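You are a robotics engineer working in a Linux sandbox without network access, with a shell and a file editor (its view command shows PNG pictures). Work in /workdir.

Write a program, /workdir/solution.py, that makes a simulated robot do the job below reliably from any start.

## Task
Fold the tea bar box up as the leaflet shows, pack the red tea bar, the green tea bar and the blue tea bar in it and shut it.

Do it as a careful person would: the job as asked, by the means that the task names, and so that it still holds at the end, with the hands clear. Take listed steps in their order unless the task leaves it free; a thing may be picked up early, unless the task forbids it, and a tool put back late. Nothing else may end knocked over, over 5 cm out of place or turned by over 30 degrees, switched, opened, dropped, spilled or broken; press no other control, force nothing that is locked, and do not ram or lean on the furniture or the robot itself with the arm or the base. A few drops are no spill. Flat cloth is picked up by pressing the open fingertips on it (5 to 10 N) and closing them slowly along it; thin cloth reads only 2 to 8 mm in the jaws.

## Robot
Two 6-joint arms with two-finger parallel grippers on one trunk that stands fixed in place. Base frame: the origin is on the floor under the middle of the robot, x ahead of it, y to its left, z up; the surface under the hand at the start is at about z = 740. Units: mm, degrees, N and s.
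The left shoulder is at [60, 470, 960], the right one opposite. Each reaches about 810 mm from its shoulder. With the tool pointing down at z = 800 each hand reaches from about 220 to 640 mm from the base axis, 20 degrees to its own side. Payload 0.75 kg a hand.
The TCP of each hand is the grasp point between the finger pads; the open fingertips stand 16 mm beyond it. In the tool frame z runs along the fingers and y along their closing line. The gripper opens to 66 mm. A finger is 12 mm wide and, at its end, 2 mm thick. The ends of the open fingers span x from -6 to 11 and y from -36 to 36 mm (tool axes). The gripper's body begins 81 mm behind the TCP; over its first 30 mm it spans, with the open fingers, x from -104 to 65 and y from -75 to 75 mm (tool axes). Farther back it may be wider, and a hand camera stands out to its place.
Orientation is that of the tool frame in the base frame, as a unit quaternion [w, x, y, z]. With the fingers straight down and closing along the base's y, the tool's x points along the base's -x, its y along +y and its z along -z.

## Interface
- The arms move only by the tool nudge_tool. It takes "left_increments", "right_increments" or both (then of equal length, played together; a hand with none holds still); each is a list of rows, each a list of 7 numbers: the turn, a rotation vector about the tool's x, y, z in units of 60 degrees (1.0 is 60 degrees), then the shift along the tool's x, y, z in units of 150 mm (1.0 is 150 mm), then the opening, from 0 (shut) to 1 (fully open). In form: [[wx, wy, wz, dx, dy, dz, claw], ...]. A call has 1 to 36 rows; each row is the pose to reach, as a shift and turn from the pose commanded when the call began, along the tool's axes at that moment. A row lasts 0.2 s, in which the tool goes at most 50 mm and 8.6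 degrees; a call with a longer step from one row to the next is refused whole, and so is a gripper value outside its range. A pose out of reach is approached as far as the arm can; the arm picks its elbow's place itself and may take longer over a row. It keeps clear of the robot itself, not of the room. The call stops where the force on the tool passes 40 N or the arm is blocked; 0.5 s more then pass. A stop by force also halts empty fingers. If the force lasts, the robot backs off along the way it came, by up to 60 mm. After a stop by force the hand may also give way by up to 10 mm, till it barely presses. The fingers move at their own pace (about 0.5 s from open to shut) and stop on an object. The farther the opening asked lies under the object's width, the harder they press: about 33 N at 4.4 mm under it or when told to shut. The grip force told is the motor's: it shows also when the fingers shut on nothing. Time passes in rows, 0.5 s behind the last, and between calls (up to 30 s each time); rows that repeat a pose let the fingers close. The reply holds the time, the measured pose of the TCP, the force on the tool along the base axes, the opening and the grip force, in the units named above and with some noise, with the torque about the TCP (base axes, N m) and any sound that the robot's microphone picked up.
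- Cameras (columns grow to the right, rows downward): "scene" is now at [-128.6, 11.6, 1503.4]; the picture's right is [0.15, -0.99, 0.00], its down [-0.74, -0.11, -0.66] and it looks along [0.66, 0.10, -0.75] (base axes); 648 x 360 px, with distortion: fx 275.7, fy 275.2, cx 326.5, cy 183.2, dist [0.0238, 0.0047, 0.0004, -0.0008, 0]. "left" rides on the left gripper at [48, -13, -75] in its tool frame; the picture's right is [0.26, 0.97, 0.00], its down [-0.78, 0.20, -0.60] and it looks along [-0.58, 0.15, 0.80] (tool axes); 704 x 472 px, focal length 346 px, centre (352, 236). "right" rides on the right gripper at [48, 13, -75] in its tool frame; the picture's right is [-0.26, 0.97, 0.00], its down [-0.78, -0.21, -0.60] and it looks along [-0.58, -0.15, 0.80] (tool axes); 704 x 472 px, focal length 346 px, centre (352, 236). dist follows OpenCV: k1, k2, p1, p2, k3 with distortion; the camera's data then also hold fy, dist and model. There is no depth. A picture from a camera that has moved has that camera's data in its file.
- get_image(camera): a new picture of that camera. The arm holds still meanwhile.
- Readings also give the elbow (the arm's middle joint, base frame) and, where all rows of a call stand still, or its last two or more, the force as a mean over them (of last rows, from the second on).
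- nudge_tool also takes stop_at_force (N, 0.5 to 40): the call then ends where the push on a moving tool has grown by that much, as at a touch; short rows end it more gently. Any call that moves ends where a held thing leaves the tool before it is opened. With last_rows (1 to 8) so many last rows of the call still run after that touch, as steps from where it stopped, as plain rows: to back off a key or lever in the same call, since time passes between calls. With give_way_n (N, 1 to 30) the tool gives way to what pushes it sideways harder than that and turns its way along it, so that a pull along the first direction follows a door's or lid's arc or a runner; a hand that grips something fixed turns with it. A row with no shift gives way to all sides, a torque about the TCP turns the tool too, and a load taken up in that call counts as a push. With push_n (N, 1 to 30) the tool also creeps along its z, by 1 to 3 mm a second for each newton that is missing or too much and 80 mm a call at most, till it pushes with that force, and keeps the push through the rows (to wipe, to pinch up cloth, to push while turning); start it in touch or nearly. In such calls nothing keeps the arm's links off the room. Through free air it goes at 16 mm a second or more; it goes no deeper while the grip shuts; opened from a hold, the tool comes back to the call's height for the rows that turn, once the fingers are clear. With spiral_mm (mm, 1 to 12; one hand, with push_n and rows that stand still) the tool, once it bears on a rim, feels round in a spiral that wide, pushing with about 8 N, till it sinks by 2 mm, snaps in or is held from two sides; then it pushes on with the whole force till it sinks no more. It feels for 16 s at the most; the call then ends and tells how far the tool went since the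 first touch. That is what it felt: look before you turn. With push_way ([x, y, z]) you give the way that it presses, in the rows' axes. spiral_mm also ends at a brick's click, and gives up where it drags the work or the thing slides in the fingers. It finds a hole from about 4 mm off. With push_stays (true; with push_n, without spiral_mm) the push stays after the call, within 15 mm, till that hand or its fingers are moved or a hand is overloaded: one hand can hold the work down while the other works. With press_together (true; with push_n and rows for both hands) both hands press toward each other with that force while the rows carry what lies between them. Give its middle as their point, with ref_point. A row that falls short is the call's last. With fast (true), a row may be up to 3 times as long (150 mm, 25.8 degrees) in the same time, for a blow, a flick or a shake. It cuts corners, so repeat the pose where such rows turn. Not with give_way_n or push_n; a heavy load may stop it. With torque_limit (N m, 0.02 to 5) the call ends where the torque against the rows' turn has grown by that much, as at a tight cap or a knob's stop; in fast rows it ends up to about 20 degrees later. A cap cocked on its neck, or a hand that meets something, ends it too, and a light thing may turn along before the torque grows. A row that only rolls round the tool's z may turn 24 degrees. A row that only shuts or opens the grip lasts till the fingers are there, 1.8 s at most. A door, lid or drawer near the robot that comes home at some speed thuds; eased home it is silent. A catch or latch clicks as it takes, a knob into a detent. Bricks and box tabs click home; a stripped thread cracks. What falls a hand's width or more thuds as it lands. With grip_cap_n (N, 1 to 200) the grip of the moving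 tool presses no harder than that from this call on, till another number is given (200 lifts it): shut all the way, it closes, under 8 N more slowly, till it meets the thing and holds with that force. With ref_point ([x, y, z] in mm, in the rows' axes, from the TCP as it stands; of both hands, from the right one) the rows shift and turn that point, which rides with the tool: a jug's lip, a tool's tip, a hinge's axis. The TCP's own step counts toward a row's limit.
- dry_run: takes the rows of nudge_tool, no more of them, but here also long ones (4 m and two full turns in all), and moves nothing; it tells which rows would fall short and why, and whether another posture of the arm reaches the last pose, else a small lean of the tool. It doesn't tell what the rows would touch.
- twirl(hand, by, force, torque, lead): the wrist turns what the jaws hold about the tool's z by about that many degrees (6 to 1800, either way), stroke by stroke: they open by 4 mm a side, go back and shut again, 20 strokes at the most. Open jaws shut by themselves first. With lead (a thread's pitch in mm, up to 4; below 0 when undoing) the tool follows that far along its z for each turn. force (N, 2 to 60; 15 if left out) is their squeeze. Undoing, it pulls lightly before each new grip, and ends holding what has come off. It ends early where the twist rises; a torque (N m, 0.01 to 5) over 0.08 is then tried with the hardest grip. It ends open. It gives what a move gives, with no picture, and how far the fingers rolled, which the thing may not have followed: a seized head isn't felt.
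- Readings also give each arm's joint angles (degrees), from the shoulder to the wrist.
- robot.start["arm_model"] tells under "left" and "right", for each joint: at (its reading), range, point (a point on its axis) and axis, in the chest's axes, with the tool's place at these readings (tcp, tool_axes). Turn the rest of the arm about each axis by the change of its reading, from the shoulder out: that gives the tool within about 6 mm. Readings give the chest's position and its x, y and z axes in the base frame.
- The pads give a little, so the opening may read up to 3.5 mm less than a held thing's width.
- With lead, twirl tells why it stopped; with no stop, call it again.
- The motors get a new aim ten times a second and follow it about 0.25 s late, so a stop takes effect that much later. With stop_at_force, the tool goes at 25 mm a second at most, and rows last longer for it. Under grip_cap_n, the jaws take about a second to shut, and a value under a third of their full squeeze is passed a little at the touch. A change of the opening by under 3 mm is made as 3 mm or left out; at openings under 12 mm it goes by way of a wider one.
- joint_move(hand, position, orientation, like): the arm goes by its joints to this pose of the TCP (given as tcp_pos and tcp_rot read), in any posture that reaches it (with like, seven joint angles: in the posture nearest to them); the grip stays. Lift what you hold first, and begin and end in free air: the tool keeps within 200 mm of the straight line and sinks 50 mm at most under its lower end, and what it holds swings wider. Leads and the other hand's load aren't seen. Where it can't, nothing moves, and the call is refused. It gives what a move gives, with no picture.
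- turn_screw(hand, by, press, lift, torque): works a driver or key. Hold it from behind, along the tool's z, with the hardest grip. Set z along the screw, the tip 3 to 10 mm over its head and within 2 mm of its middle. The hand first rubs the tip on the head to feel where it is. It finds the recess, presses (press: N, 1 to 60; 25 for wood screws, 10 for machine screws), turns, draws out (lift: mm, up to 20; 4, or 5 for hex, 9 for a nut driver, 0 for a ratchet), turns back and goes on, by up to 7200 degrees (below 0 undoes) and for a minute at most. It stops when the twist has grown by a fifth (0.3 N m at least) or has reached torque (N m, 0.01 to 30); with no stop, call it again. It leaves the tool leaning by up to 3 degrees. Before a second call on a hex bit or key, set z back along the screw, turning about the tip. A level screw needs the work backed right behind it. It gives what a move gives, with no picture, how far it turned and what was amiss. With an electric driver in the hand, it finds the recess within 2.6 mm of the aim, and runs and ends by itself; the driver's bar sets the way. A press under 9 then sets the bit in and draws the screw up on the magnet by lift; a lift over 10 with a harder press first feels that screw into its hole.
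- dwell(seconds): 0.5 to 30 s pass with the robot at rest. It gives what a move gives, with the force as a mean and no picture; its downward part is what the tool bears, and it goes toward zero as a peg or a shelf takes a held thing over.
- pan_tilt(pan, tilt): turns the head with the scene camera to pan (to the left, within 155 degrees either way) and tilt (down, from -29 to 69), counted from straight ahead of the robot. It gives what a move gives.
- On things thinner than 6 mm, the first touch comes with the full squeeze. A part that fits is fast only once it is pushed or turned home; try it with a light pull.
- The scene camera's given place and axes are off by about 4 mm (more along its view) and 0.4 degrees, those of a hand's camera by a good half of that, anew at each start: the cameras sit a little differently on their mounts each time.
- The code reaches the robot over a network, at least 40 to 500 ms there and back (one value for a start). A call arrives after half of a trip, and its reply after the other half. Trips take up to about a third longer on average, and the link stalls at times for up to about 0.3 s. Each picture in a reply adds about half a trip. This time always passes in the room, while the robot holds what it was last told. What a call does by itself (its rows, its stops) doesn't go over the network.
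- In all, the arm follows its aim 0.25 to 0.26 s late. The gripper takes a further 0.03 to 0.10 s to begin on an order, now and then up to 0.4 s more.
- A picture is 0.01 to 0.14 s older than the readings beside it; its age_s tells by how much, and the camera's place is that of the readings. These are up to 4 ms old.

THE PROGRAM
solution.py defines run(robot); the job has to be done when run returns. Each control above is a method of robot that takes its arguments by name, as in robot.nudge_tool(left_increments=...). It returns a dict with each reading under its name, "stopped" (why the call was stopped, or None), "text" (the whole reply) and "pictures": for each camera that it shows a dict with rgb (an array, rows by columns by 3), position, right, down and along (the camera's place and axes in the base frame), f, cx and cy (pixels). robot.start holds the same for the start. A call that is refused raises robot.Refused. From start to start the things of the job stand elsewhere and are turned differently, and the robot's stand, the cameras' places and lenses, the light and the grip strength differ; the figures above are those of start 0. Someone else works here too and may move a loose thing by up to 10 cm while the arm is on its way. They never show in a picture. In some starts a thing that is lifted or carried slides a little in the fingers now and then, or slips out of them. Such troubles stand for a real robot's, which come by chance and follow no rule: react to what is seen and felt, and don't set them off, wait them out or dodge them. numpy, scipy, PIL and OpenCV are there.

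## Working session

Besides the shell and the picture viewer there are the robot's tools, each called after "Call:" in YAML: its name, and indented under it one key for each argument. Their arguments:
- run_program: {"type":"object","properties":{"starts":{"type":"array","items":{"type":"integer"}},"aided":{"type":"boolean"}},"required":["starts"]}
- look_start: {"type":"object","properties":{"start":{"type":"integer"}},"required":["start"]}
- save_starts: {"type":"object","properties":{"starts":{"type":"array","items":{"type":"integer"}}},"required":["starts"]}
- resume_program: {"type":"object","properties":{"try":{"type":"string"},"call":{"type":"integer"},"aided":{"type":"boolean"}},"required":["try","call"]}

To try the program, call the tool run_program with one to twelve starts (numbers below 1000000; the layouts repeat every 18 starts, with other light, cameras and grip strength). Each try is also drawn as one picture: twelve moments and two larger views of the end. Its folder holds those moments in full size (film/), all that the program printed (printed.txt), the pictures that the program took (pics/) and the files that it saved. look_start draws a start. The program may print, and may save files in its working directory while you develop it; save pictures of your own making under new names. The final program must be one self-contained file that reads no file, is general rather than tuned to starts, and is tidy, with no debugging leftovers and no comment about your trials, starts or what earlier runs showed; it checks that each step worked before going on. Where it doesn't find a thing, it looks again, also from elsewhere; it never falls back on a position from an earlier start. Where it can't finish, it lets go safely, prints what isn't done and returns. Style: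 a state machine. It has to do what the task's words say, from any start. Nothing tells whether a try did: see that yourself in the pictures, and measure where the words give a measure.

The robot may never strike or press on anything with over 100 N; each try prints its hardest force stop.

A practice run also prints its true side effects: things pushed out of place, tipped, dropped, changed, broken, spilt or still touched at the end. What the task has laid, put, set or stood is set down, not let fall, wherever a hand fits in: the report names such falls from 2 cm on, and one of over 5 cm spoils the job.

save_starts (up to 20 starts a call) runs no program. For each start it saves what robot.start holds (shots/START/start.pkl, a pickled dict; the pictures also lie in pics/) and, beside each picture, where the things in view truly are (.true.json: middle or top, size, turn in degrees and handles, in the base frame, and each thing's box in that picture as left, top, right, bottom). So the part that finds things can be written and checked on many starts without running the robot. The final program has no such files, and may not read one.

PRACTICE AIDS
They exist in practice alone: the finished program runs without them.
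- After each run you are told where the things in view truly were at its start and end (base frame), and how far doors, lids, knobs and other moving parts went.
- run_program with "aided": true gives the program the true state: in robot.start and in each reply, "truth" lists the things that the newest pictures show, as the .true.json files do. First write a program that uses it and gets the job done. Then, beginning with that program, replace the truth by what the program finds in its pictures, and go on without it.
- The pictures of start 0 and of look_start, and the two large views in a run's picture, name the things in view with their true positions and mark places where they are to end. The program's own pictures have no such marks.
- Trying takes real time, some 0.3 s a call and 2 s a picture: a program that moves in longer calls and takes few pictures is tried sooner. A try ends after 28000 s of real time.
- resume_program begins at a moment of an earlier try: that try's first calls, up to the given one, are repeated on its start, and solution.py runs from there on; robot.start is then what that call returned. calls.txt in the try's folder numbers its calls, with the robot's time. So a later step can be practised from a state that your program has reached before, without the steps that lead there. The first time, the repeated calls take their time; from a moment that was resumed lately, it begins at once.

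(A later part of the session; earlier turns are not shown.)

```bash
        limit = max(535, (self.box.pose @ vec(131.5, -126, 0))[0] + 25)
        for _ in range(8):
            self.park("right")
            view = self.eyes.look("scene")
            bars = [self.find_bar(colour, view) for colour in SLOTS]
            bars = [bar for bar in bars if bar.corners[:, 1].max() > CLEAR_Y and bar.corners[:, 0].min() < limit]
            if not bars:
                return "place_blank"
            self.slide_bar(view, *bars)
        raise Trouble("bars still lie in the way")

    def place_blank(self):
        """Slides the blank to where both hands reach all of it, and calibrates the arms there."""
        self.eyes.inspect(self.box)
        self.place_for("far side")
        views = []
        for hand in HANDS:
            for closing, x, y, height, lean in CLOSE_VIEWS[hand]:
                self.hands.travel(hand, self.box.pose @ Pose([x, y, height], leaning(closing, 0, lean)),
                                  opening=FULL_OPENING)
                views.append(self.eyes.look(hand))
            self.aside(hand)
        self.eyes.calibrate(self.box, views + [self.eyes.look("scene")])
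        return "sides"

    def sides(self):
        for name in ("far side", "near side"):
            if self.box.angles[name] < 80:
                self.hold_for(name, "right", -25, lean=32, opening=62, force=30)
                self.fold_up(name, 40, -X, 45, 159 + 4 * self.failures["sides"], lean=12)
                ears = [name.replace("side", ear) for ear in ("front ear", "back ear")]
                self.box.angles.update({name: 89, ears[0]: -33, ears[1]: -33})
                self.check_fold(name, 80, "left", ears)
        return "front_ears"

    def front_ears(self):
        for name in ("near front ear", "far front ear"):
            if self.box.angles[name] < 68:
                self.hold_for(name, "left", 100, lean=25, opening=60, force=24)
                self.fold_ear("right", name, 152, 44)
                self.box.angles[name] = 82
                self.check_fold(name, 68, "right")
        return "back_ears"

    def back_ears(self):
        for name in ("far back ear", "near back ear"):
            if self.box.angles[name] < 80:
                self.hold_for(name, "right", -104, lean=8, opening=60, force=24)
                self.fold_ear("left", name, 172, 40)
                self.box.angles[name] = 93
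                self.check_fold(name, 80, "left")
        return "front_wall"

    def front_wall(self):
        """Raises the front wall, rolls it over the ears and clicks its tabs into the base."""
        self.hold_for("front wall", "left", 30, lean=38, opening=0, force=24)
        across = Across(self.box.crease("front wall", -47), Y)
        self.raise_front(across)
        self.roll_front(across)
        self.box.angles.update(zip(FRONT, (90, 85, 95)))
        self.eyes.inspect(self.box, FRONT[:1], ["right"])
        if not self.hands.clicks or self.box.angles["front wall"] < 80:
            raise Trouble("the tabs have not clicked home")
        return "wings"

    def wings(self):
        for name in ("near wing", "far wing"):
            if self.box.angles[name] < 85:
                self.hold_for(name, "right", 144, lean=28, opening=62, force=30)
                self.fold_up(name, 25, -X, 37, 178, lean=14)
                self.box.angles[name] = 98
                self.check_fold(name, 85, "left")
        return "flap"

    def flap(self):
        """Creases the flap only so far that it will spring against the front wall and keep the lid shut."""
        self.hold_for("flap", "right", 144, lean=28, opening=62, force=30)
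        self.fold_up("flap", 0, Y, 37, 120, tilts=(-5, -20))
        self.box.angles["flap"] = 52
        self.check_fold("flap", 38, "left")
        return "back_wall"

    def back_wall(self):
        self.hold_for("back wall", "right", -22, lean=12, opening=30, force=26)
        if sum(self.box.angles[name] for name in BACK) < 16:
            self.lift_lid()
            self.box.angles.update(zip(BACK, (13, 13)))
            self.eyes.inspect(self.box, BACK)
        self.raise_back()
        self.box.angles.update(zip(BACK, (41, 15)))
        self.check_fold("back wall", 30, None, ["lid"])
        return "pack"

    def pack(self):
        self.release()
        self.park("left")
        for colour in SLOTS:
            for _ in range(6):
                self.park("right")
                view = self.eyes.inspect(self.box)[0]
                bar = self.find_bar(colour, view)
                if self.is_packed(bar):
                    break
                if self.grip_for(bar) is None:
                    self.slide_bar(view, bar)
                elif self.take(bar):
                    self.put_in(bar)
            else:
                raise Trouble(f"the {colour} bar is not in the box")
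        return "shut"

    def shut(self):
        self.eyes.inspect(self.box, BACK)
        self.tuck_lid()
        self.box.angles.update(zip(BACK + ("flap",), (89, 91, 88)))
        for hand in HANDS:
            self.aside(hand)
        self.hands.note(self.robot.dwell(seconds=3))
        self.eyes.inspect(self.box, BACK)
        if sum(self.box.angles[name] for name in BACK) < 170:
            raise Trouble("the lid has not stayed shut")
        return "done"

    # ---- getting ready for a step

    def park(self, hand):
        if np.linalg.norm(self.arms[hand].target.p - PARKED[hand].p) > 20:
            self.hands.travel(hand, PARKED[hand], opening=FULL_OPENING)

    def aside(self, hand):
        pose = Pose([0, 290, 170], leaning(-X, 0, 10)) if hand == "left" else Pose([0, -240, 150], leaning(X, 0, -10))
        pose = self.box.pose @ pose
        if np.linalg.norm(self.arms[hand].target.p - pose.p) > 100:
            self.hands.travel(hand, pose)

    def release(self):
        """Lifts the hand that holds the box down."""
        if self.holding:
            self.hands.lift(self.holding[0], 85)
        self.holding = None

    def let_go(self):
        """Gets both hands free and out of the way."""
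        try:
            for hand in sorted(HANDS, key=lambda name: self.arms[name].push.any()):
                arm = self.arms[hand]
                arm.push, arm.strain = np.zeros(3), np.zeros(6)
                self.hands.play(hand, [arm.pose] * 2, min(arm.width + 8, FULL_OPENING), grip_cap_n=200)
                self.hands.lift(hand, 110)
            self.holding = None
            for hand in HANDS:
                self.park(hand)
        except (Trouble, self.robot.Refused) as trouble:
            print(f"While letting go: {trouble}")

    def place_for(self, name):
        """Slides the box to where the hands have room for a panel, between the platform and the leaflet."""
        on_lid = name in ("near wing", "far wing", "flap", "back wall")
        low, high = (354, self.room - 134) if on_lid else (330, self.room - 148) if "far" in name else (368, 999)
        high = min(high, 388, self.room - 120)
        goal = vec(np.clip(378, low + 4, max(low + 4, high - 6)), LID_Y if on_lid else WALL_Y, 0)
        for _ in range(4):
            x, y, yaw = self.box.place
            if low <= x <= max(high, low + 10) and abs(y - goal[1]) < 10 and abs(yaw) < 3:
                return
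            self.release()
            self.aside("right")
            spots = [vec(0, 5, CARD)] if self.box.angles["far side"] > 20 else [vec(0, 40, CARD), vec(50, 40, CARD)]
            self.hands.slide("left", self.box, spots, goal, 60, 14)
            self.aside("left")
            self.eyes.inspect(self.box)
        raise Trouble("the box does not slide to its place")

    def hold_for(self, name, hand, y, lean, opening, force):
        """Places the box for the work on a panel and holds it down with one hand."""
        self.place_for(name)
        if self.holding != (hand, y):
            self.release()
            self.aside(HANDS[hand == "left"])
            touch = fingertip(vec(0, y, CARD), Z, leaning(CLOSING[hand], 0, self.arms[hand].side * lean), opening)
            self.holding, place = (hand, y), self.box.place.copy()
            self.hands.press(hand, self.box.pose @ touch, force, opening, 80)
            self.eyes.inspect(self.box)
            if np.linalg.norm(self.box.place - place) > 10:
                raise Trouble("the box has moved")

    def check_fold(self, name, least, hand, others=()):
        self.eyes.inspect(self.box, [name, *others], [hand] if hand else [])
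        if self.box.angles[name] < least:
            raise Trouble(f"the {name} stands at {self.box.angles[name]:.0f} degrees only")

    def detour(self, pose):
        """A way for the left hand to a pose that keeps it clear of the right hand."""
        now = self.arms["left"].target
        if np.linalg.norm(now.p - pose.p) < 100 or now.p[2] > TABLE_Z + 160:
            return []
        return [blend(now, pose, 0.5).shifted(45 * Y + 40 * Z)]

    # ---- folding

    def fold_up(self, name, y, closing, length, final, tilts=(-6, -6), lean=0.0):
        """With the left hand, levers a panel off the table and bends it to `final`, so that it springs back upright."""
        hands, angle = self.hands, self.box.angles[name]
        across = Across(self.box.crease(name, y * PANELS[name].outward[0]), closing)
        first = angle if angle > 11 else 13

        def edge(a):
            return length * heading(a) + CARD / 2 * (heading(a - 90) + [0, 1])

        def opening(a):
            return np.interp(a, [40, 105], [FULL_OPENING, 22])

        def behind(a, squeeze):
            tilt = np.interp(a, [40, 125], tilts)
            below = np.interp(a, [35, 70], [min(edge(first)[1] - 2, 9), 9])
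            point = edge(a) - below * heading(max(a, 86 + tilt)) - squeeze * heading(max(a - 90, 0))
            return across(point, tilt, opening(a), True, np.interp(a, [40, 110], [0, lean]))

        via = self.detour(behind(first, -8))
        if angle > 11:
            hands.approach("left", behind(first, -8), opening(first), via=via)
        else:
            back = hands.lever("left", across, length, 38, 19, tilts[0], FULL_OPENING, via)
            hands.play("left", back + [behind(first, -8), behind(first, -6)])
        angles = np.linspace(first, 120, 11)
        hands.play("left", [behind(first, 0)] + [behind(a, np.interp(a, [60, 120], [5, 2])) for a in angles],
                   [opening(first)] * 2 + [opening(a) for a in angles[:-1]])
        if final > 120:
            hands.follow("left", [behind(a, 0) for a in np.linspace(120, final, 7)[1:]], 22, within=1.5, limit=26)
        back = [behind(a, -2) for a in np.linspace(final, max(0.57 * final + 1.5, 95), 5)]
        hands.play("left", back + between(back[-1], back[-1].shifted(60 * Z + 10 * across.out), 20, 8))

    def fold_ear(self, hand, name, final, radius):
        """Sweeps an ear inward with one finger, then squeezes it toward its side between both."""
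        panel, height = PANELS[name], 17
        side = PANELS[panel.parent]
        inward, along = -side.outward, panel.outward
        outer, axes = -np.sign(CLOSING[hand] @ inward), leaning(CLOSING[hand], 0, 24 * along[1])
        hinge = vec(side.hinge[0], panel.hinge[1], height) - inward * height * cos(self.box.angles[panel.parent])

        def behind(a, opening, finger, clear=0.0, r=radius):
            normal = along * sin(a) - inward * cos(a)
            point = hinge + r * (along * cos(a) + inward * sin(a)) + normal * (CARD / 2 + clear)
            return self.box.pose @ fingertip(point, normal, axes, opening, finger), opening

        def astride(a, gap, clear=0.0):
            return behind(a, min(FULL_OPENING, radius * sin(a) + CARD / 2 * (1 - cos(a)) + gap), -outer, clear)

        def play(rows):
            self.hands.play(hand, [pose for pose, _ in rows + rows[-1:]], [opening for _, opening in rows[:1] + rows])

        angle = self.box.angles[name]
        first = np.clip(angle, 0, 30)
        start = behind(first, 50, outer, 10 - 58 * sin(min(angle, 0)))[0]
        self.hands.approach(hand, start, 50, 55 * Z, self.detour(start) if hand == "left" else ())
        play([(pose, 50) for pose in between(start, behind(first, 50, outer)[0], 15, 8)]
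             + [behind(a, np.interp(a, [10, 70], [50, 22]), outer) for a in np.linspace(first, 102, 8)[1:]]
             + [behind(102, opening, outer, 0, 34) for opening in (10, 0)])
        play([behind(84, opening, -outer, 0, 34) for opening in (0, 14, 28, 42, 56)]
             + [astride(a, np.interp(a, [90, 130, final], [13, 4, 0])) for a in np.linspace(96, final, 8)]
             + [astride(final, 0)])
        back = [astride(a, np.interp(a, [110, final], [20, 8]), 3) for a in np.linspace(final, 0.57 * final - 16.5, 6)]
        last, opening = back[-1]
        play(back + [(pose, opening) for pose in between(last, last.shifted(70 * Z), 35, 8)])

    def raise_front(self, across):
        """Levers the front wall off the table by its edge, then gets under it and stands it up."""
        hands, box, tilt = self.hands, self.box, -38
        if sum(box.angles[name] for name in FRONT) < 8:
            hands.play("right", hands.lever("right", across, 96.9, 42, 13, -14, 30))
            box.angles.update(zip(FRONT, (12, 3, 3)))
            self.eyes.inspect(box, FRONT[:1], ["right"])
        first = vec(*(box.angles[name] for name in FRONT))
        if first.sum() < 6:
            raise Trouble("the front wall still lies flat")
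        low = min(box.profile(FRONT, first, -168.5)[1] - 3, 20)

        def behind(angles, squeeze):
            total = angles.sum()
            below = np.interp(total, [first.sum(), max(60, first.sum() + 1)], [low, 16])
            return across(box.profile(FRONT, angles, -168.5) - below * heading(max(total, 115 + tilt))
                          + (2 - squeeze) * heading(max(total - 90, 0)), tilt, np.interp(total, [85, 110], [0, 66]))

        hands.go("right", behind(first, -8), mm=12, opening=0)
        path = angle_path([first, (92, max(first[1], 0) + 7, max(first[2], 0) + 4)], 9)
        hands.play("right", [behind(first, 0)] + [behind(a, np.interp(a.sum(), [40, 80], [5, 2])) for a in path],
                   [0] + [np.interp(a.sum(), [85, 110], [0, 66]) for a in path])
        box.angles.update(zip(FRONT, path[-1]))

    def roll_front(self, across):
        """With the jaws astride the standing front wall, bends its inner part over and down till the tabs click."""
        hands, box, arm = self.hands, self.box, self.arms["right"]

        def astride(angles):
            total = angles.sum()
            point = box.profile(FRONT, angles, -123.4 - np.interp(total, [130, 205], [31, 38]), -1)
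            tilt = np.interp(total, [130, 184, 212], [-38, -22, 0])
            opening = min(FULL_OPENING, (CARD / 2 + np.interp(total, [150, 180], [30, 0]) - point[0]) / cos(tilt))
            return across(point, tilt, opening), opening

        def pinch(opening, height):
            return across((CARD / 2 - opening, height), 2, opening)

        path = angle_path([[box.angles[name] for name in FRONT], (92, 50, 42), (90, 68, 57)], 7)[1:]
        poses, openings = zip(*map(astride, path))
        hands.follow("right", list(poses), openings, chunk=4)
        deep = (39, 20), (37, 14), (34, 9), (32, 6)
        hands.follow("right", [pinch(*key) for key in deep], [key[0] for key in deep], chunk=2, within=1.5, limit=16)
        hands.clicks = 0
        hands.play("right", [pinch(opening, 8) for opening in (29, 26, 23, 20, 17, 14, 10, 10, 10, 10)],
                   (29, 26, 23, 20, 14, 8, 0, 0, 0, 0))
        for force in (10, 16):
            if hands.clicks < 2:
                arm.push = -force * Z
                hands.play("right", [pinch(10, height) for height in (6, 4, 3, 3, 3)], 0, grip_cap_n=7)
        arm.push = np.zeros(3)
        hands.play("right", [pinch(12, 4)] * 3 + [pinch(16, height) for height in (10, 30, 60, 90)], 22, grip_cap_n=200)

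    def lift_lid(self):
        """Lifts the lid by a wing and eases it back, which leaves room for a finger under it."""
        hands, box, arm = self.hands, self.box, self.arms["left"]

        def at(angles):
            axes = box.pose.R @ turn(X * (0.9 * angles.sum() - 25)) @ leaning(-X, 14)
            point = box.panel_poses(dict(zip(BACK, angles)))["lid"] @ vec(-78, 190, 17)
            return Pose(point - axes @ vec(PAD_X, 0, TIP), axes)

        first, top = vec(*(box.angles[name] for name in BACK)), (49.6, 12.4)
        hands.approach("left", at(first), 30)
        hands.play("left", [arm.target] * 4, 0, grip_cap_n=10)
        hands.play("left", [at(a) for a in angle_path([first, top], 7)])
        hands.play("left", [at(a) for a in angle_path([(22, max(first[1], 1)), top], 9)[::-1]])
        away = arm.target.shifted(-60 * arm.target.R[:, 2])
        hands.play("left", [arm.target] * 2 + between(arm.target, away, 30, 8), 30, grip_cap_n=200)

    def behind_lid(self, angles, below, squeeze):
        """The pose in which the shut left hand lies against the lid's outside, that far from its free edge."""
        total, tilt = sum(angles), -45
        point = self.box.profile(BACK, angles, 250.7) - below * heading(max(total, 115 + tilt))
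        return Across(self.box.crease("back wall"), Y)(point + (2 - squeeze) * heading(max(total - 90, 0)), tilt)

    def raise_back(self):
        """Pushes the lid up from below, then slides down its outside to stand the back wall against the ears."""
        hands, arm, out = self.hands, self.arms["left"], self.box.pose.R @ Y
        first = [self.box.angles[name] for name in BACK]
        start = self.behind_lid(first, 20, -10)
        hands.approach("left", start.shifted(60 * out + 30 * Z), 0, 80 * Z, within=5)
        hands.go("left", start, mm=20)
        hands.play("left", [self.behind_lid(a, 20, 2) for a in angle_path([first, (54, 41)], 8)])
        below, wall, lid = np.array([(20, 54, 41), (72, 66, 39), (108, 76, 32), (136, 90, 17)]).T
        poses = [self.behind_lid((np.interp(b, below, wall), np.interp(b, below, lid)), b, 1)
                 for b in np.linspace(20, 136, 9)]
        hands.play("left", poses[:5])
        hands.follow("left", poses[5:], 0, chunk=4)
        hands.go("left", *(arm.target.shifted(y * out + z * Z) for y, z in ((30, 8), (110, 60), (170, 160))), mm=20)

    def tuck_lid(self):
        """The left hand swings the lid over and presses it shut, while the right one guides the flap in."""
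        hands, box, left, right = self.hands, self.box, self.arms["left"], self.arms["right"]
        first, out = [box.angles[name] for name in BACK], box.pose.R @ Y

        def front(y, z):
            return box.pose @ fingertip(vec(0, y, z), -Y, leaning(Y, 0, -50))

        def lid(angle, wall=90):
            return self.behind_lid((wall, angle), 30, 1)

        hands.approach("right", front(-73, 32), 0, 35 * (Z - out))
        start = self.behind_lid(first, 30, -10)
        hands.approach("left", start.shifted(50 * out + 10 * Z), 0, 50 * Z, within=5)
        hands.go("left", start, mm=20)
        hands.play("left", [lid(b, a) for a, b in angle_path([first, (80, first[1] + 8), (90, 45), (90, 67)], 8)])
        hands.go("right", front(-105, 35), front(-105, 80), front(-86, 88), free=True)
        right.push = 3 * out
        hands.go("right", front(-72, 76), front(-62, 66), mm=5)
        hands.go("right", front(-56, 64), mm=3)
        for angle, z in ((72, 56.5), (76, 54), (80, 54)):
            hands.send({"left": left.steps([lid(angle)] * 2, [0] * 2), "right": right.steps([front(-57, z)] * 2, [0] * 2)})
        hands.go("right", front(-52, 54), mm=2)
        right.push = np.zeros(3)
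        hands.go("right", front(-100, 58), mm=10)
        for angle in (84, 88, 92):
            hands.go("left", lid(angle), mm=4)
        hands.go("left", left.target.shifted(18 * Z), mm=3)
        hands.go("left", left.target.shifted(60 * (out + Z)))

    # ---- the bars

    def find_bar(self, colour, view):
        """Finds a bar in a view of the scene or, failing that, from elsewhere."""
        def views():
            yield view
            for closing, x, y in ((Y, 280, -200), (-Y, 400, -200), (-X, 380, -150), (X, 380, -50)):
                self.hands.travel("right", Pose([x, y, TABLE_Z + 220], leaning(closing)), opening=FULL_OPENING)
                yield self.eyes.look("right")

        bar = self.eyes.find_bar(colour, views())
        if bar is None:
            raise Trouble(f"the {colour} bar is not to be seen")
        return bar

    def slide_bar(self, view, *bars):
        """Slides the one of these bars that has the freest way to a place where it can be taken."""
        plans = [free_spot(view, bar, self.arms["right"].points[1]) for bar in bars]
        best = np.argmin([cost for cost, _ in plans])
        try:
            self.hands.slide("right", bars[best], [vec(x, 0, BAR[2]) for x in (0, 24, -24)], plans[best][1], 18, 8)
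        except Trouble as trouble:
            print(f"sliding the {bars[best].colour} bar: {trouble}")
            self.hands.lift("right")

    def is_packed(self, bar):
        x, y, _ = abs(self.box.pose.inverse() @ bar.corners).max(0)
        return x < 80 and y < 62

    def grip_for(self, bar):
        """The easiest pose that grips a bar across its middle, or None."""
        depth = 12 if SLOTS[bar.colour] else 9
        grips = []
        for yaw in (0, 180):
            for lean in (0, 12, -12, 24, -24):
                axes = turn(Z * yaw) @ leaning(Y, lean)
                point = Z * (BAR[2] - depth + 0.5 * PAD_HALF_WIDTH * abs(sin(lean)))
                pose = bar.pose @ Pose(point - axes @ vec(PAD_X, 0, TIP), axes)
                grips.append((self.hands.awkwardness("right", pose) + abs(lean), pose))
        cost, pose = min(grips, key=lambda grip: grip[0])
        return pose if cost < 32 else None

    def take(self, bar):
        """Looks at a bar from close by and grips it; returns whether it is in the jaws."""
        hands, arm, grip = self.hands, self.arms["right"], self.grip_for(bar)
        hands.travel("right", grip.shifted(-75 * grip.R[:, 2]), opening=FULL_OPENING)
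        if adjust([(self.eyes.look("right"), bar)], place_unknowns(bar, 10), (14, 8, 4, 3)) < 14:
            return False
        grip = self.grip_for(bar) or grip
        try:
            hands.approach("right", grip, 58, -30 * grip.R[:, 2])
        except Trouble as trouble:
            print(f"taking the {bar.colour} bar: {trouble}")
        else:
            hands.play("right", [grip] * 2, 0, grip_cap_n=10)
            if abs(arm.width - BAR[1]) < 5:
                return True
        hands.play("right", [grip] * 2, 58, grip_cap_n=200)
        hands.lift("right")
        return False

    def put_in(self, bar):
        """Carries the gripped bar low over the table, lifts it over the front wall and sets it down in its place."""
        hands, arm, x = self.hands, self.arms["right"], SLOTS[bar.colour]
        held, lean = bar.pose.inverse() @ arm.pose, -9 * np.sign(x)
        middle = self.box.pose @ vec(x, 4, CARD + 1 + BAR[1] / 2 * abs(sin(lean)))
        pose = min((Pose(middle, self.box.pose.R @ turn(Y * lean) @ turn(Z * yaw)) @ held for yaw in (90, -90)),
                   key=lambda p: -p.R[:, 1] @ X)
        above = pose.shifted(self.box.pose.R @ turn(Y * lean) @ (55 * Z))
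        way = (bar.pose.p - self.box.pose.p) * [1, 1, 0]
        low = 30 if np.linalg.norm(way) > 190 else 60
        via = [arm.target.shifted(low * Z)]
        if low < 60:
            outside = pose.shifted((self.box.pose.p + 190 * unit(way) - pose.p) * [1, 1, 0])
            via += [outside.shifted(26 * Z), outside.shifted(56 * Z)]
        stop = hands.go("right", via[0], mm=10) or hands.go("right", *via[1:], above, mm=30, free=True)
        if not stop:
            hands.settle("right", within=1.5)
            near = blend(pose, above, 0.1)
            stop = hands.play("right", between(above, near, 15, 8) + between(near, pose, 3, 8))
        if stop:
            print(f"carrying the {bar.colour} bar: {stop}")
        hands.play("right", [arm.target] * 2, min(arm.width + 5.5, 50), grip_cap_n=200)
        if not stop:
            hands.go("right", above)
        hands.lift("right", 90)


def run(robot):
    Job(robot).run()
E
cat > dev/mk.sh <<'E'
#!/bin/sh
# mk.sh [final | RUN_startN CALL] ; env STOP=state
cd /workdir
if [ "$1" = final ]; then cat src/[a-e]_*.py > solution.py; else
(cat src/[a-e]_*.py; echo "STOP='$STOP'"; if [ -n "$1" ]; then python3 -c "import glob;print('STATE=',repr(open(glob.glob('runs/$1*/state$2.pkl')[0],'rb').read()))"; else echo STATE=None; fi; cat dev/wrap.py; [ -n "$EXTRA" ] && cat $EXTRA) > solution.py; fi
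python3 -m py_compile solution.py
E
chmod +x dev/mk.sh
cat > dev/wrap.py <<'E'

# ---------------- development wrapper: logging only
import pickle, sys, traceback
from scipy.optimize import least_squares
np.set_printoptions(precision=1, suppress=True, linewidth=200)
LOG=open('log.txt','w')
def log(*a): print(*a,file=LOG,flush=True)
NM={'left side':'near side','right side':'far side','left front ear':'near front ear','right front ear':'far front ear','left back ear':'near back ear','right back ear':'far back ear','left lid wing':'near wing','right lid wing':'far wing','lid flap':'flap'}
def short(k): return ''.join(w[0] for w in k.split()).upper()+('g' if 'wing' in k else '')
def truth(r): return {NM.get(n,n):t for t in r.get('truth',[]) for n in [t['name'].replace('tea bar box ','')]}
def true_place(T):
    K=[k for k in ('near side','far side','front wall','back wall') if k in T]; b=T['tea bar box']; c=np.array(b['centre'],float)
    A=np.array([(0,0)]+[PANELS[k].hinge for k in K],float); B=np.array([c[:2]]+[T[k]['pivot'][:2] for k in K])
    return least_squares(lambda x:np.r_[((A@turn(Z*x[2])[:2,:2].T+x[:2])-B).ravel(),x[2]-b['yaw']],[c[0],c[1],b['yaw']]).x
def iv(v): return '('+','.join(f'{x:.0f}' if abs(x)>=.5 else '0' for x in v)+')'
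RANGE=[[-175.0, 175.0], [-104.0, 70.0], [0.0, 0.0], [2.0, 178.0], [-175.0, 175.0], [-105.0, 126.0], [-175.0, 175.0]]
class Counted:
    def __init__(s,robot):
        s.r=robot; s.n=0; s.Refused=robot.Refused; s.start=dict(robot.start); s.start.setdefault('arm_model',{h:{'range':RANGE} for h in HANDS}); s.last=s.start; s.scene=s.start
    def __getattr__(s,k):
        def f(**a):
            s.n+=1; s.last=getattr(s.r,k)(**a)
            if a.get('camera')=='scene': s.scene=s.last
            return s.last
        return f
J=[None]; LAST={}; SEEN=[]
def where():
    f=sys._getframe(2); out=[]
    while f:
        n=f.f_code.co_name
        if n not in('play','go','send','w_send','run','w_state','<module>','w_inspect') and f.f_globals is globals(): out.append(n)
        f=f.f_back
    return '/'.join(out[:3][::-1])
def changes(r):
    T=truth(r); s=''
    for k in PANELS:
        if k in T and abs(T[k]['now']-LAST.get(k,0))>=1.5: LAST[k]=T[k]['now']; s+=f" {short(k)}={LAST[k]:.0f}"
    if 'tea bar box' in T:
        b=T['tea bar box']; p=vec(*b['centre'],b['yaw'],b['tilt'] or 0)
        if abs(p-LAST.get('box',0)).max()>=2: LAST['box']=p; s+=' box'+iv(p)
    for t in r.get('truth',[]):
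        if t['name']=='tea bar':
            p=vec(*t['centre'],t['yaw'],t['tilt'] or 0)
            if not any(abs(p-o).max()<3 for o in LAST.setdefault('bars',[])): LAST['bars'].append(p); s+=' bar'+iv(p)
    return s
_send=Mover.send
def w_send(self,steps,**o):
    stop=_send(self,steps,**o); job=J[0]; r=self.reply; s=''
    inv=job.box.pose.inverse() if job.box else Pose()
    for h,a in self.arms.items():
        if h in steps: s+=f" {h[0].upper()}{iv(inv@(a.pose@(TIP*Z)))} e{iv(inv.R@a.miss)} F{iv(inv.R@a.force)} w{a.width:.0f}"
    extra=[l for l in r['text'].split('\n') if any(k in l for k in('sound','short','hear','click','slip'))]
    log(f"{r['time']:.0f} #{self.robot.n} {where()}{s} |{changes(r)}",f'STOP {stop[:90]}' if stop else '',*extra)
    return stop
Mover.send=w_send
def compare(box,tag):
    r=J[0].robot.scene; T=truth(r); s=''
    if 'tea bar box' in T: s+=' err'+str(box.place-true_place(T))
    for k,v in box.angles.items():
        t=T[k]['now'] if k in T else None
        if abs(v)>2 or t and abs(t)>2: s+=f" {short(k)}={v:.0f}"+(f"/{t:.0f}" if t is not None else '')
    log(f"{r['time']:.0f} #{J[0].robot.n} SEE {tag} {box.place}{s}")
_inspect=Eyes.inspect
def w_inspect(self,box,folds=(),hands=()):
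    before=(box.place.copy(),dict(box.angles)); n=self.robot.n
    try: views=_inspect(self,box,folds,hands)
    finally: compare(box,where())
    T=truth(self.robot.scene)
    SEEN.append(dict(n=n,before=before,after=(box.place.copy(),dict(box.angles)),folds=list(folds),truth=self.robot.scene.get('truth'),views=[(name,v.pose.p,v.pose.R,v.focal,v.centre,v.distortion,v.camera.tint) for name,v in zip(('scene',*hands),views)]))
    pickle.dump(SEEN,open('seen.pkl','wb'))
    return views
Eyes.inspect=w_inspect
_cal=Eyes.calibrate
def w_cal(self,box,views):
    try: _cal(self,box,views)
    finally:
        compare(box,'calibrate'); blank=Box(box.place)
        for h,c in self.cameras.items():
            m=[abs(misses([v.trace(blank,5)])) for v in views if v.camera is c]
            log('  CAL',h,c.arm.offset if c.arm else '',c.mount,[(int((x<1.5).sum()),len(x),round(float(np.mean(np.minimum(x,2))),2)) for x in m if len(x)])
Eyes.calibrate=w_cal
_fb=Eyes.find_bar
def w_fb(self,colour,views):
    bar=_fb(self,colour,views); B=[t for t in self.robot.last.get('truth',[]) if t['name']=='tea bar']; s=''
    if bar and B:
        t=min(B,key=lambda t:np.hypot(*(bar.place[:2]-t['centre'][:2]))); e=bar.place-[*t['centre'][:2],t['yaw']]; e[2]=(e[2]+90)%180-90; s='err'+iv(e)
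    log(f'  BAR {colour}',bar and iv(bar.place),bar and 'in box '+iv(J[0].box.pose.inverse()@bar.pose.p),s); return bar
Eyes.find_bar=w_fb
_print=print
def print(*a,**k):
    _print(*a,**k)
    if 'file' not in k: _print('!!',*a,file=LOG,flush=True)
class Stop(Exception): pass
ARM=('lag','way','opening','push','strain','aim','offset')
def wrap_state(name):
    f=getattr(Job,name)
    def w_state(s):
        log(f"{s.robot.last['time']:.0f} #{s.robot.n} STATE {name}")
        if s.box: pickle.dump(dict(state=name,n=s.robot.n,arms={h:({k:getattr(a,k) for k in ARM},a.command.p,a.command.R) for h,a in s.arms.items()},cams={k:(c.mount,c.tint) for k,c in s.eyes.cameras.items()},box=(s.box.place,s.box.angles),clutter=np.packbits(s.hands.clutter),job={k:v for k,v in s.__dict__.items() if k not in('robot','hands','arms','eyes','box')}),open(f'state{s.robot.n}.pkl','wb'))
        if name==STOP: raise Stop
        return f(s)
    setattr(Job,name,w_state)
for _n in('survey','clear_table','place_blank','sides','front_ears','back_ears','front_wall','wings','flap','back_wall','pack','shut'): wrap_state(_n)
def run(robot):
    s=J[0]=Job(Counted(robot)); state='survey'
    if STATE:
        d=pickle.loads(STATE); state=d['state']; s.robot.n=d['n']; s.box=Box(*d['box']); s.__dict__.update(d['job'])
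        s.hands.clutter=np.unpackbits(d['clutter'])[:s.hands.clutter.size].reshape(s.hands.clutter.shape)
        for h,(a,p,R) in d['arms'].items(): s.arms[h].__dict__.update(a,command=Pose(p,R))
        for k,(m,t) in d['cams'].items(): s.eyes.cameras[k].mount,s.eyes.cameras[k].tint=m,t
    try: s.run(state)
    except Stop: pass
    except Exception: log('!! CRASH',traceback.format_exc())
    log(f"{s.robot.last['time']:.0f} #{s.robot.n} END")
E
cat > dev/fake2.py <<'E'
"""offline: perfect tracking and sight; reports reach and clearances"""
import pickle,sys,os,json
os.chdir('/tmp')
exec(''.join(open(f'/workdir/src/{f}.py').read() for f in('a_motion','b_things','c_vision','d_hands','e_job')))
src=open('/workdir/dev/exp.py').read(); exec(src[src.index('from scipy.spatial import cKDTree'):src.index('CLEAR={}')])
np.set_printoptions(precision=0,suppress=True)
def panel_points(box,st=7):
    out=[]; P=box.panel_poses()
    for k,p in PANELS.items():
        if k not in G:
            o=np.array(p.outline); g=np.stack(np.meshgrid(np.arange(o[:,0].min(),o[:,0].max()+1,st),np.arange(o[:,1].min(),o[:,1].max()+1,st)),-1).reshape(-1,2)
            g=g[[cv2.pointPolygonTest(o.astype('f4'),(float(a),float(b)),False)>=0 for a,b in g]]
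            e=np.concatenate([np.linspace(a,b,int(np.linalg.norm(a-b)/st)+2) for a,b in zip(o,np.roll(o,1,0))]); g=np.r_[g,e]; G[k]=np.c_[g,np.full(len(g),1.5)]
        out.append(P[k]@G[k])
    return np.concatenate(out)
G={}; W={}; ROWS=[0,0]
LIM=dict(hands=20,table=20,platform=14,box=10,wrist=14,elbow=25,roll=8,leaf=5,tips=3)
def where():
    f=sys._getframe(2); out=[]
    while f:
        if f.f_code.co_name not in('play','go','fsend','run','<module>'): out.append(f.f_code.co_name)
        f=f.f_back
    return '/'.join(out[::-1])
def fsend(self,steps,**o):
    n=max(map(len,steps.values())); w=where(); bp=panel_points(job.box); bp=bp[bp[:,2]>748]; tree=cKDTree(bp) if len(bp) else None
    ROWS[0]+=1; ROWS[1]+=len(next(iter(self.within_limits({h:p+p[-1:]*(n-len(p)) for h,p in steps.items()},o.get('fast')).values())))
    for k in range(1,n):
        cur={h:steps[h][min(k,len(steps[h])-1)] if h in steps else Step(a.aim,0,0,a.opening) for h,a in self.arms.items()}
        P={h:hand_points(a,a.forward(cur[h].q+a.offset),cur[h].opening,cur[h].q+a.offset) for h,a in self.arms.items()}
        B=np.concatenate([P[h][0][P[h][1]:] for h in steps]); F=np.concatenate([P[h][0][:P[h][1]] for h in steps])
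        L=B[(abs(B[:,1]-200)<220)&(B[:,2]<1010)]
        v=dict(hands=cKDTree(P['left'][0]).query(P['right'][0],distance_upper_bound=60)[0].min(),table=B[:,2].min()-740,platform=np.hypot(np.maximum(B[:,0]-165,0),np.maximum(B[:,2]-850,0)).min(),
           box=tree.query(B,distance_upper_bound=60)[0].min() if tree else 99,wrist=min(cur[h].q[4] for h in steps),elbow=min(cur[h].q[2] for h in steps),roll=min(175-abs(cur[h].q[5]) for h in steps),
           leaf=((job.room or 600)+.51*(L[:,2]-740)-L[:,0]).min(initial=99),tips=tree.query(F,distance_upper_bound=60)[0].min() if tree and o.get('fast') else 99)
        for key,x in v.items():
            if x<LIM[key]: W.setdefault(w,{})[key]=min(W.get(w,{}).get(key,99),round(x))
    for h in steps:
        a=self.arms[h]; a.aim,a.way,a.command,a.opening=steps[h][-1]; a.q=a.aim.copy(); a.force=-a.push; a.width=max(a.opening,37.5 if 'take' in w or 'put_in' in w else 0)
    self.clicks=2
def fjump(self,h,pose):
    a=self.arms[h]; a.aim=a.inverse(pose,Arm.EASY); a.q=a.aim.copy(); a.command=pose
Mover.send=fsend; Mover.jump=fjump; Mover.note=lambda s,r:None
def scene():
    v=View(Camera(),S['pictures']['scene']); v.camera.mount[:]=0
    t=v.masks['table']|v.masks['card']|(v.masks['dark']&(painted(v.light.shape,[v.pixels(np.array([[225,-400,740],[720,-400,740],[720,400,740],[225,400,740]]))])>0))
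    for b in BARS0: t|=cv2.dilate(v.cover(b),np.ones((9,9)))>0
    for b in [*BARS.values(),job.box]: t&=v.cover(b)==0
    v.masks['table']=t; return v
Eyes.look=lambda s,n: scene() if n=='scene' else None
Eyes.find_blank=lambda s:(job.box,View(Camera(),S['pictures']['scene']))
Eyes.calibrate=lambda *a:None
Eyes.inspect=lambda s,*a:[scene()]
Eyes.find_bar=lambda s,c,v:BARS[c]
adjust=lambda *a:99
_put=Job.put_in
def put(s,bar):
    _put(s,bar); bar.place[:]=*(s.box.pose@vec(SLOTS[bar.colour],4,0))[:2],90
Job.put_in=put
_slide=Hands.slide
def slide(s,h,t,spots,goal,*a):
    p=t.place.copy(); _slide(s,h,t,spots,goal,*a); N.append(f'{t.colour}{p[:2]}>{goal[:2]}')
    if t.colour!='card':
        for o in BARS.values():
            if o is not t:
                d=min(cKDTree(o.pose@o.shape.points).query(lying(q)@t.shape.points)[0].min() for q in np.linspace(p,goal,20))
                if d<22: N.append(f'(gap {d:.0f})')
Hands.slide=slide
class R:
    Refused=KeyError
    def __getattr__(s,k): return lambda **a:s.start
for n in map(int,sys.argv[2:]):
    S=R.start=pickle.load(open(f'/workdir/shots/{n}/start.pkl','rb')); T=json.load(open(f'/workdir/shots/{n}/pics/000_scene.true.json'))['things']
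    B=[t for t in T if t['name']=='tea bar']; BARS={c:Bar(c,[*t['centre'][:2],t['yaw']]) for c,t in zip(SLOTS,B)}; BARS0=[Bar('red',b.place) for b in BARS.values()]
    job=Job(R()); job.box=Box([*T[0]['centre'][:2],T[0]['yaw']]); W.clear(); N=[]; ROWS[:]=0,0
    if sys.argv[1]!='all': setattr(job,sys.argv[1],lambda:'done')
    print('==',n,end=' '); job.run(); print(' room',job.room,ROWS,*N)
    for k,v in W.items(): print('    ',k,v)
E
time python3 dev/fake2.py all 4 13
```

```text
== 4 place_blank: the right hand can't reach [378. 172. 830.]
place_blank: the right hand can't reach [378. 172. 830.]
place_blank: the right hand can't reach [378. 172. 830.]
place_blank: the right hand can't reach [378. 172. 830.]
place_blank: the right hand can't reach [378. 172. 830.]
Not done: place_blank and what follows.
 room 560.0 [84, 604] blue[ 518. -218.]>[ 516. -244.] card[404.  11.]>[378.  52.]
== 13 place_blank: the right hand can't reach [350. 172. 830.]
place_blank: the right hand can't reach [350. 172. 830.]
place_blank: the right hand can't reach [350. 172. 830.]
place_blank: the right hand can't reach [350. 172. 830.]
place_blank: the right hand can't reach [350. 172. 830.]
Not done: place_blank and what follows.
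 room 504.0 [89, 643] blue[ 488. -203.]>[ 492. -244.] green[ 337. -198.]>[ 292. -244.] (gap 2) card[267.  55.]>[350.  52.]
real	0m5.734s
user	0m5.712s
sys	0m0.123s
```

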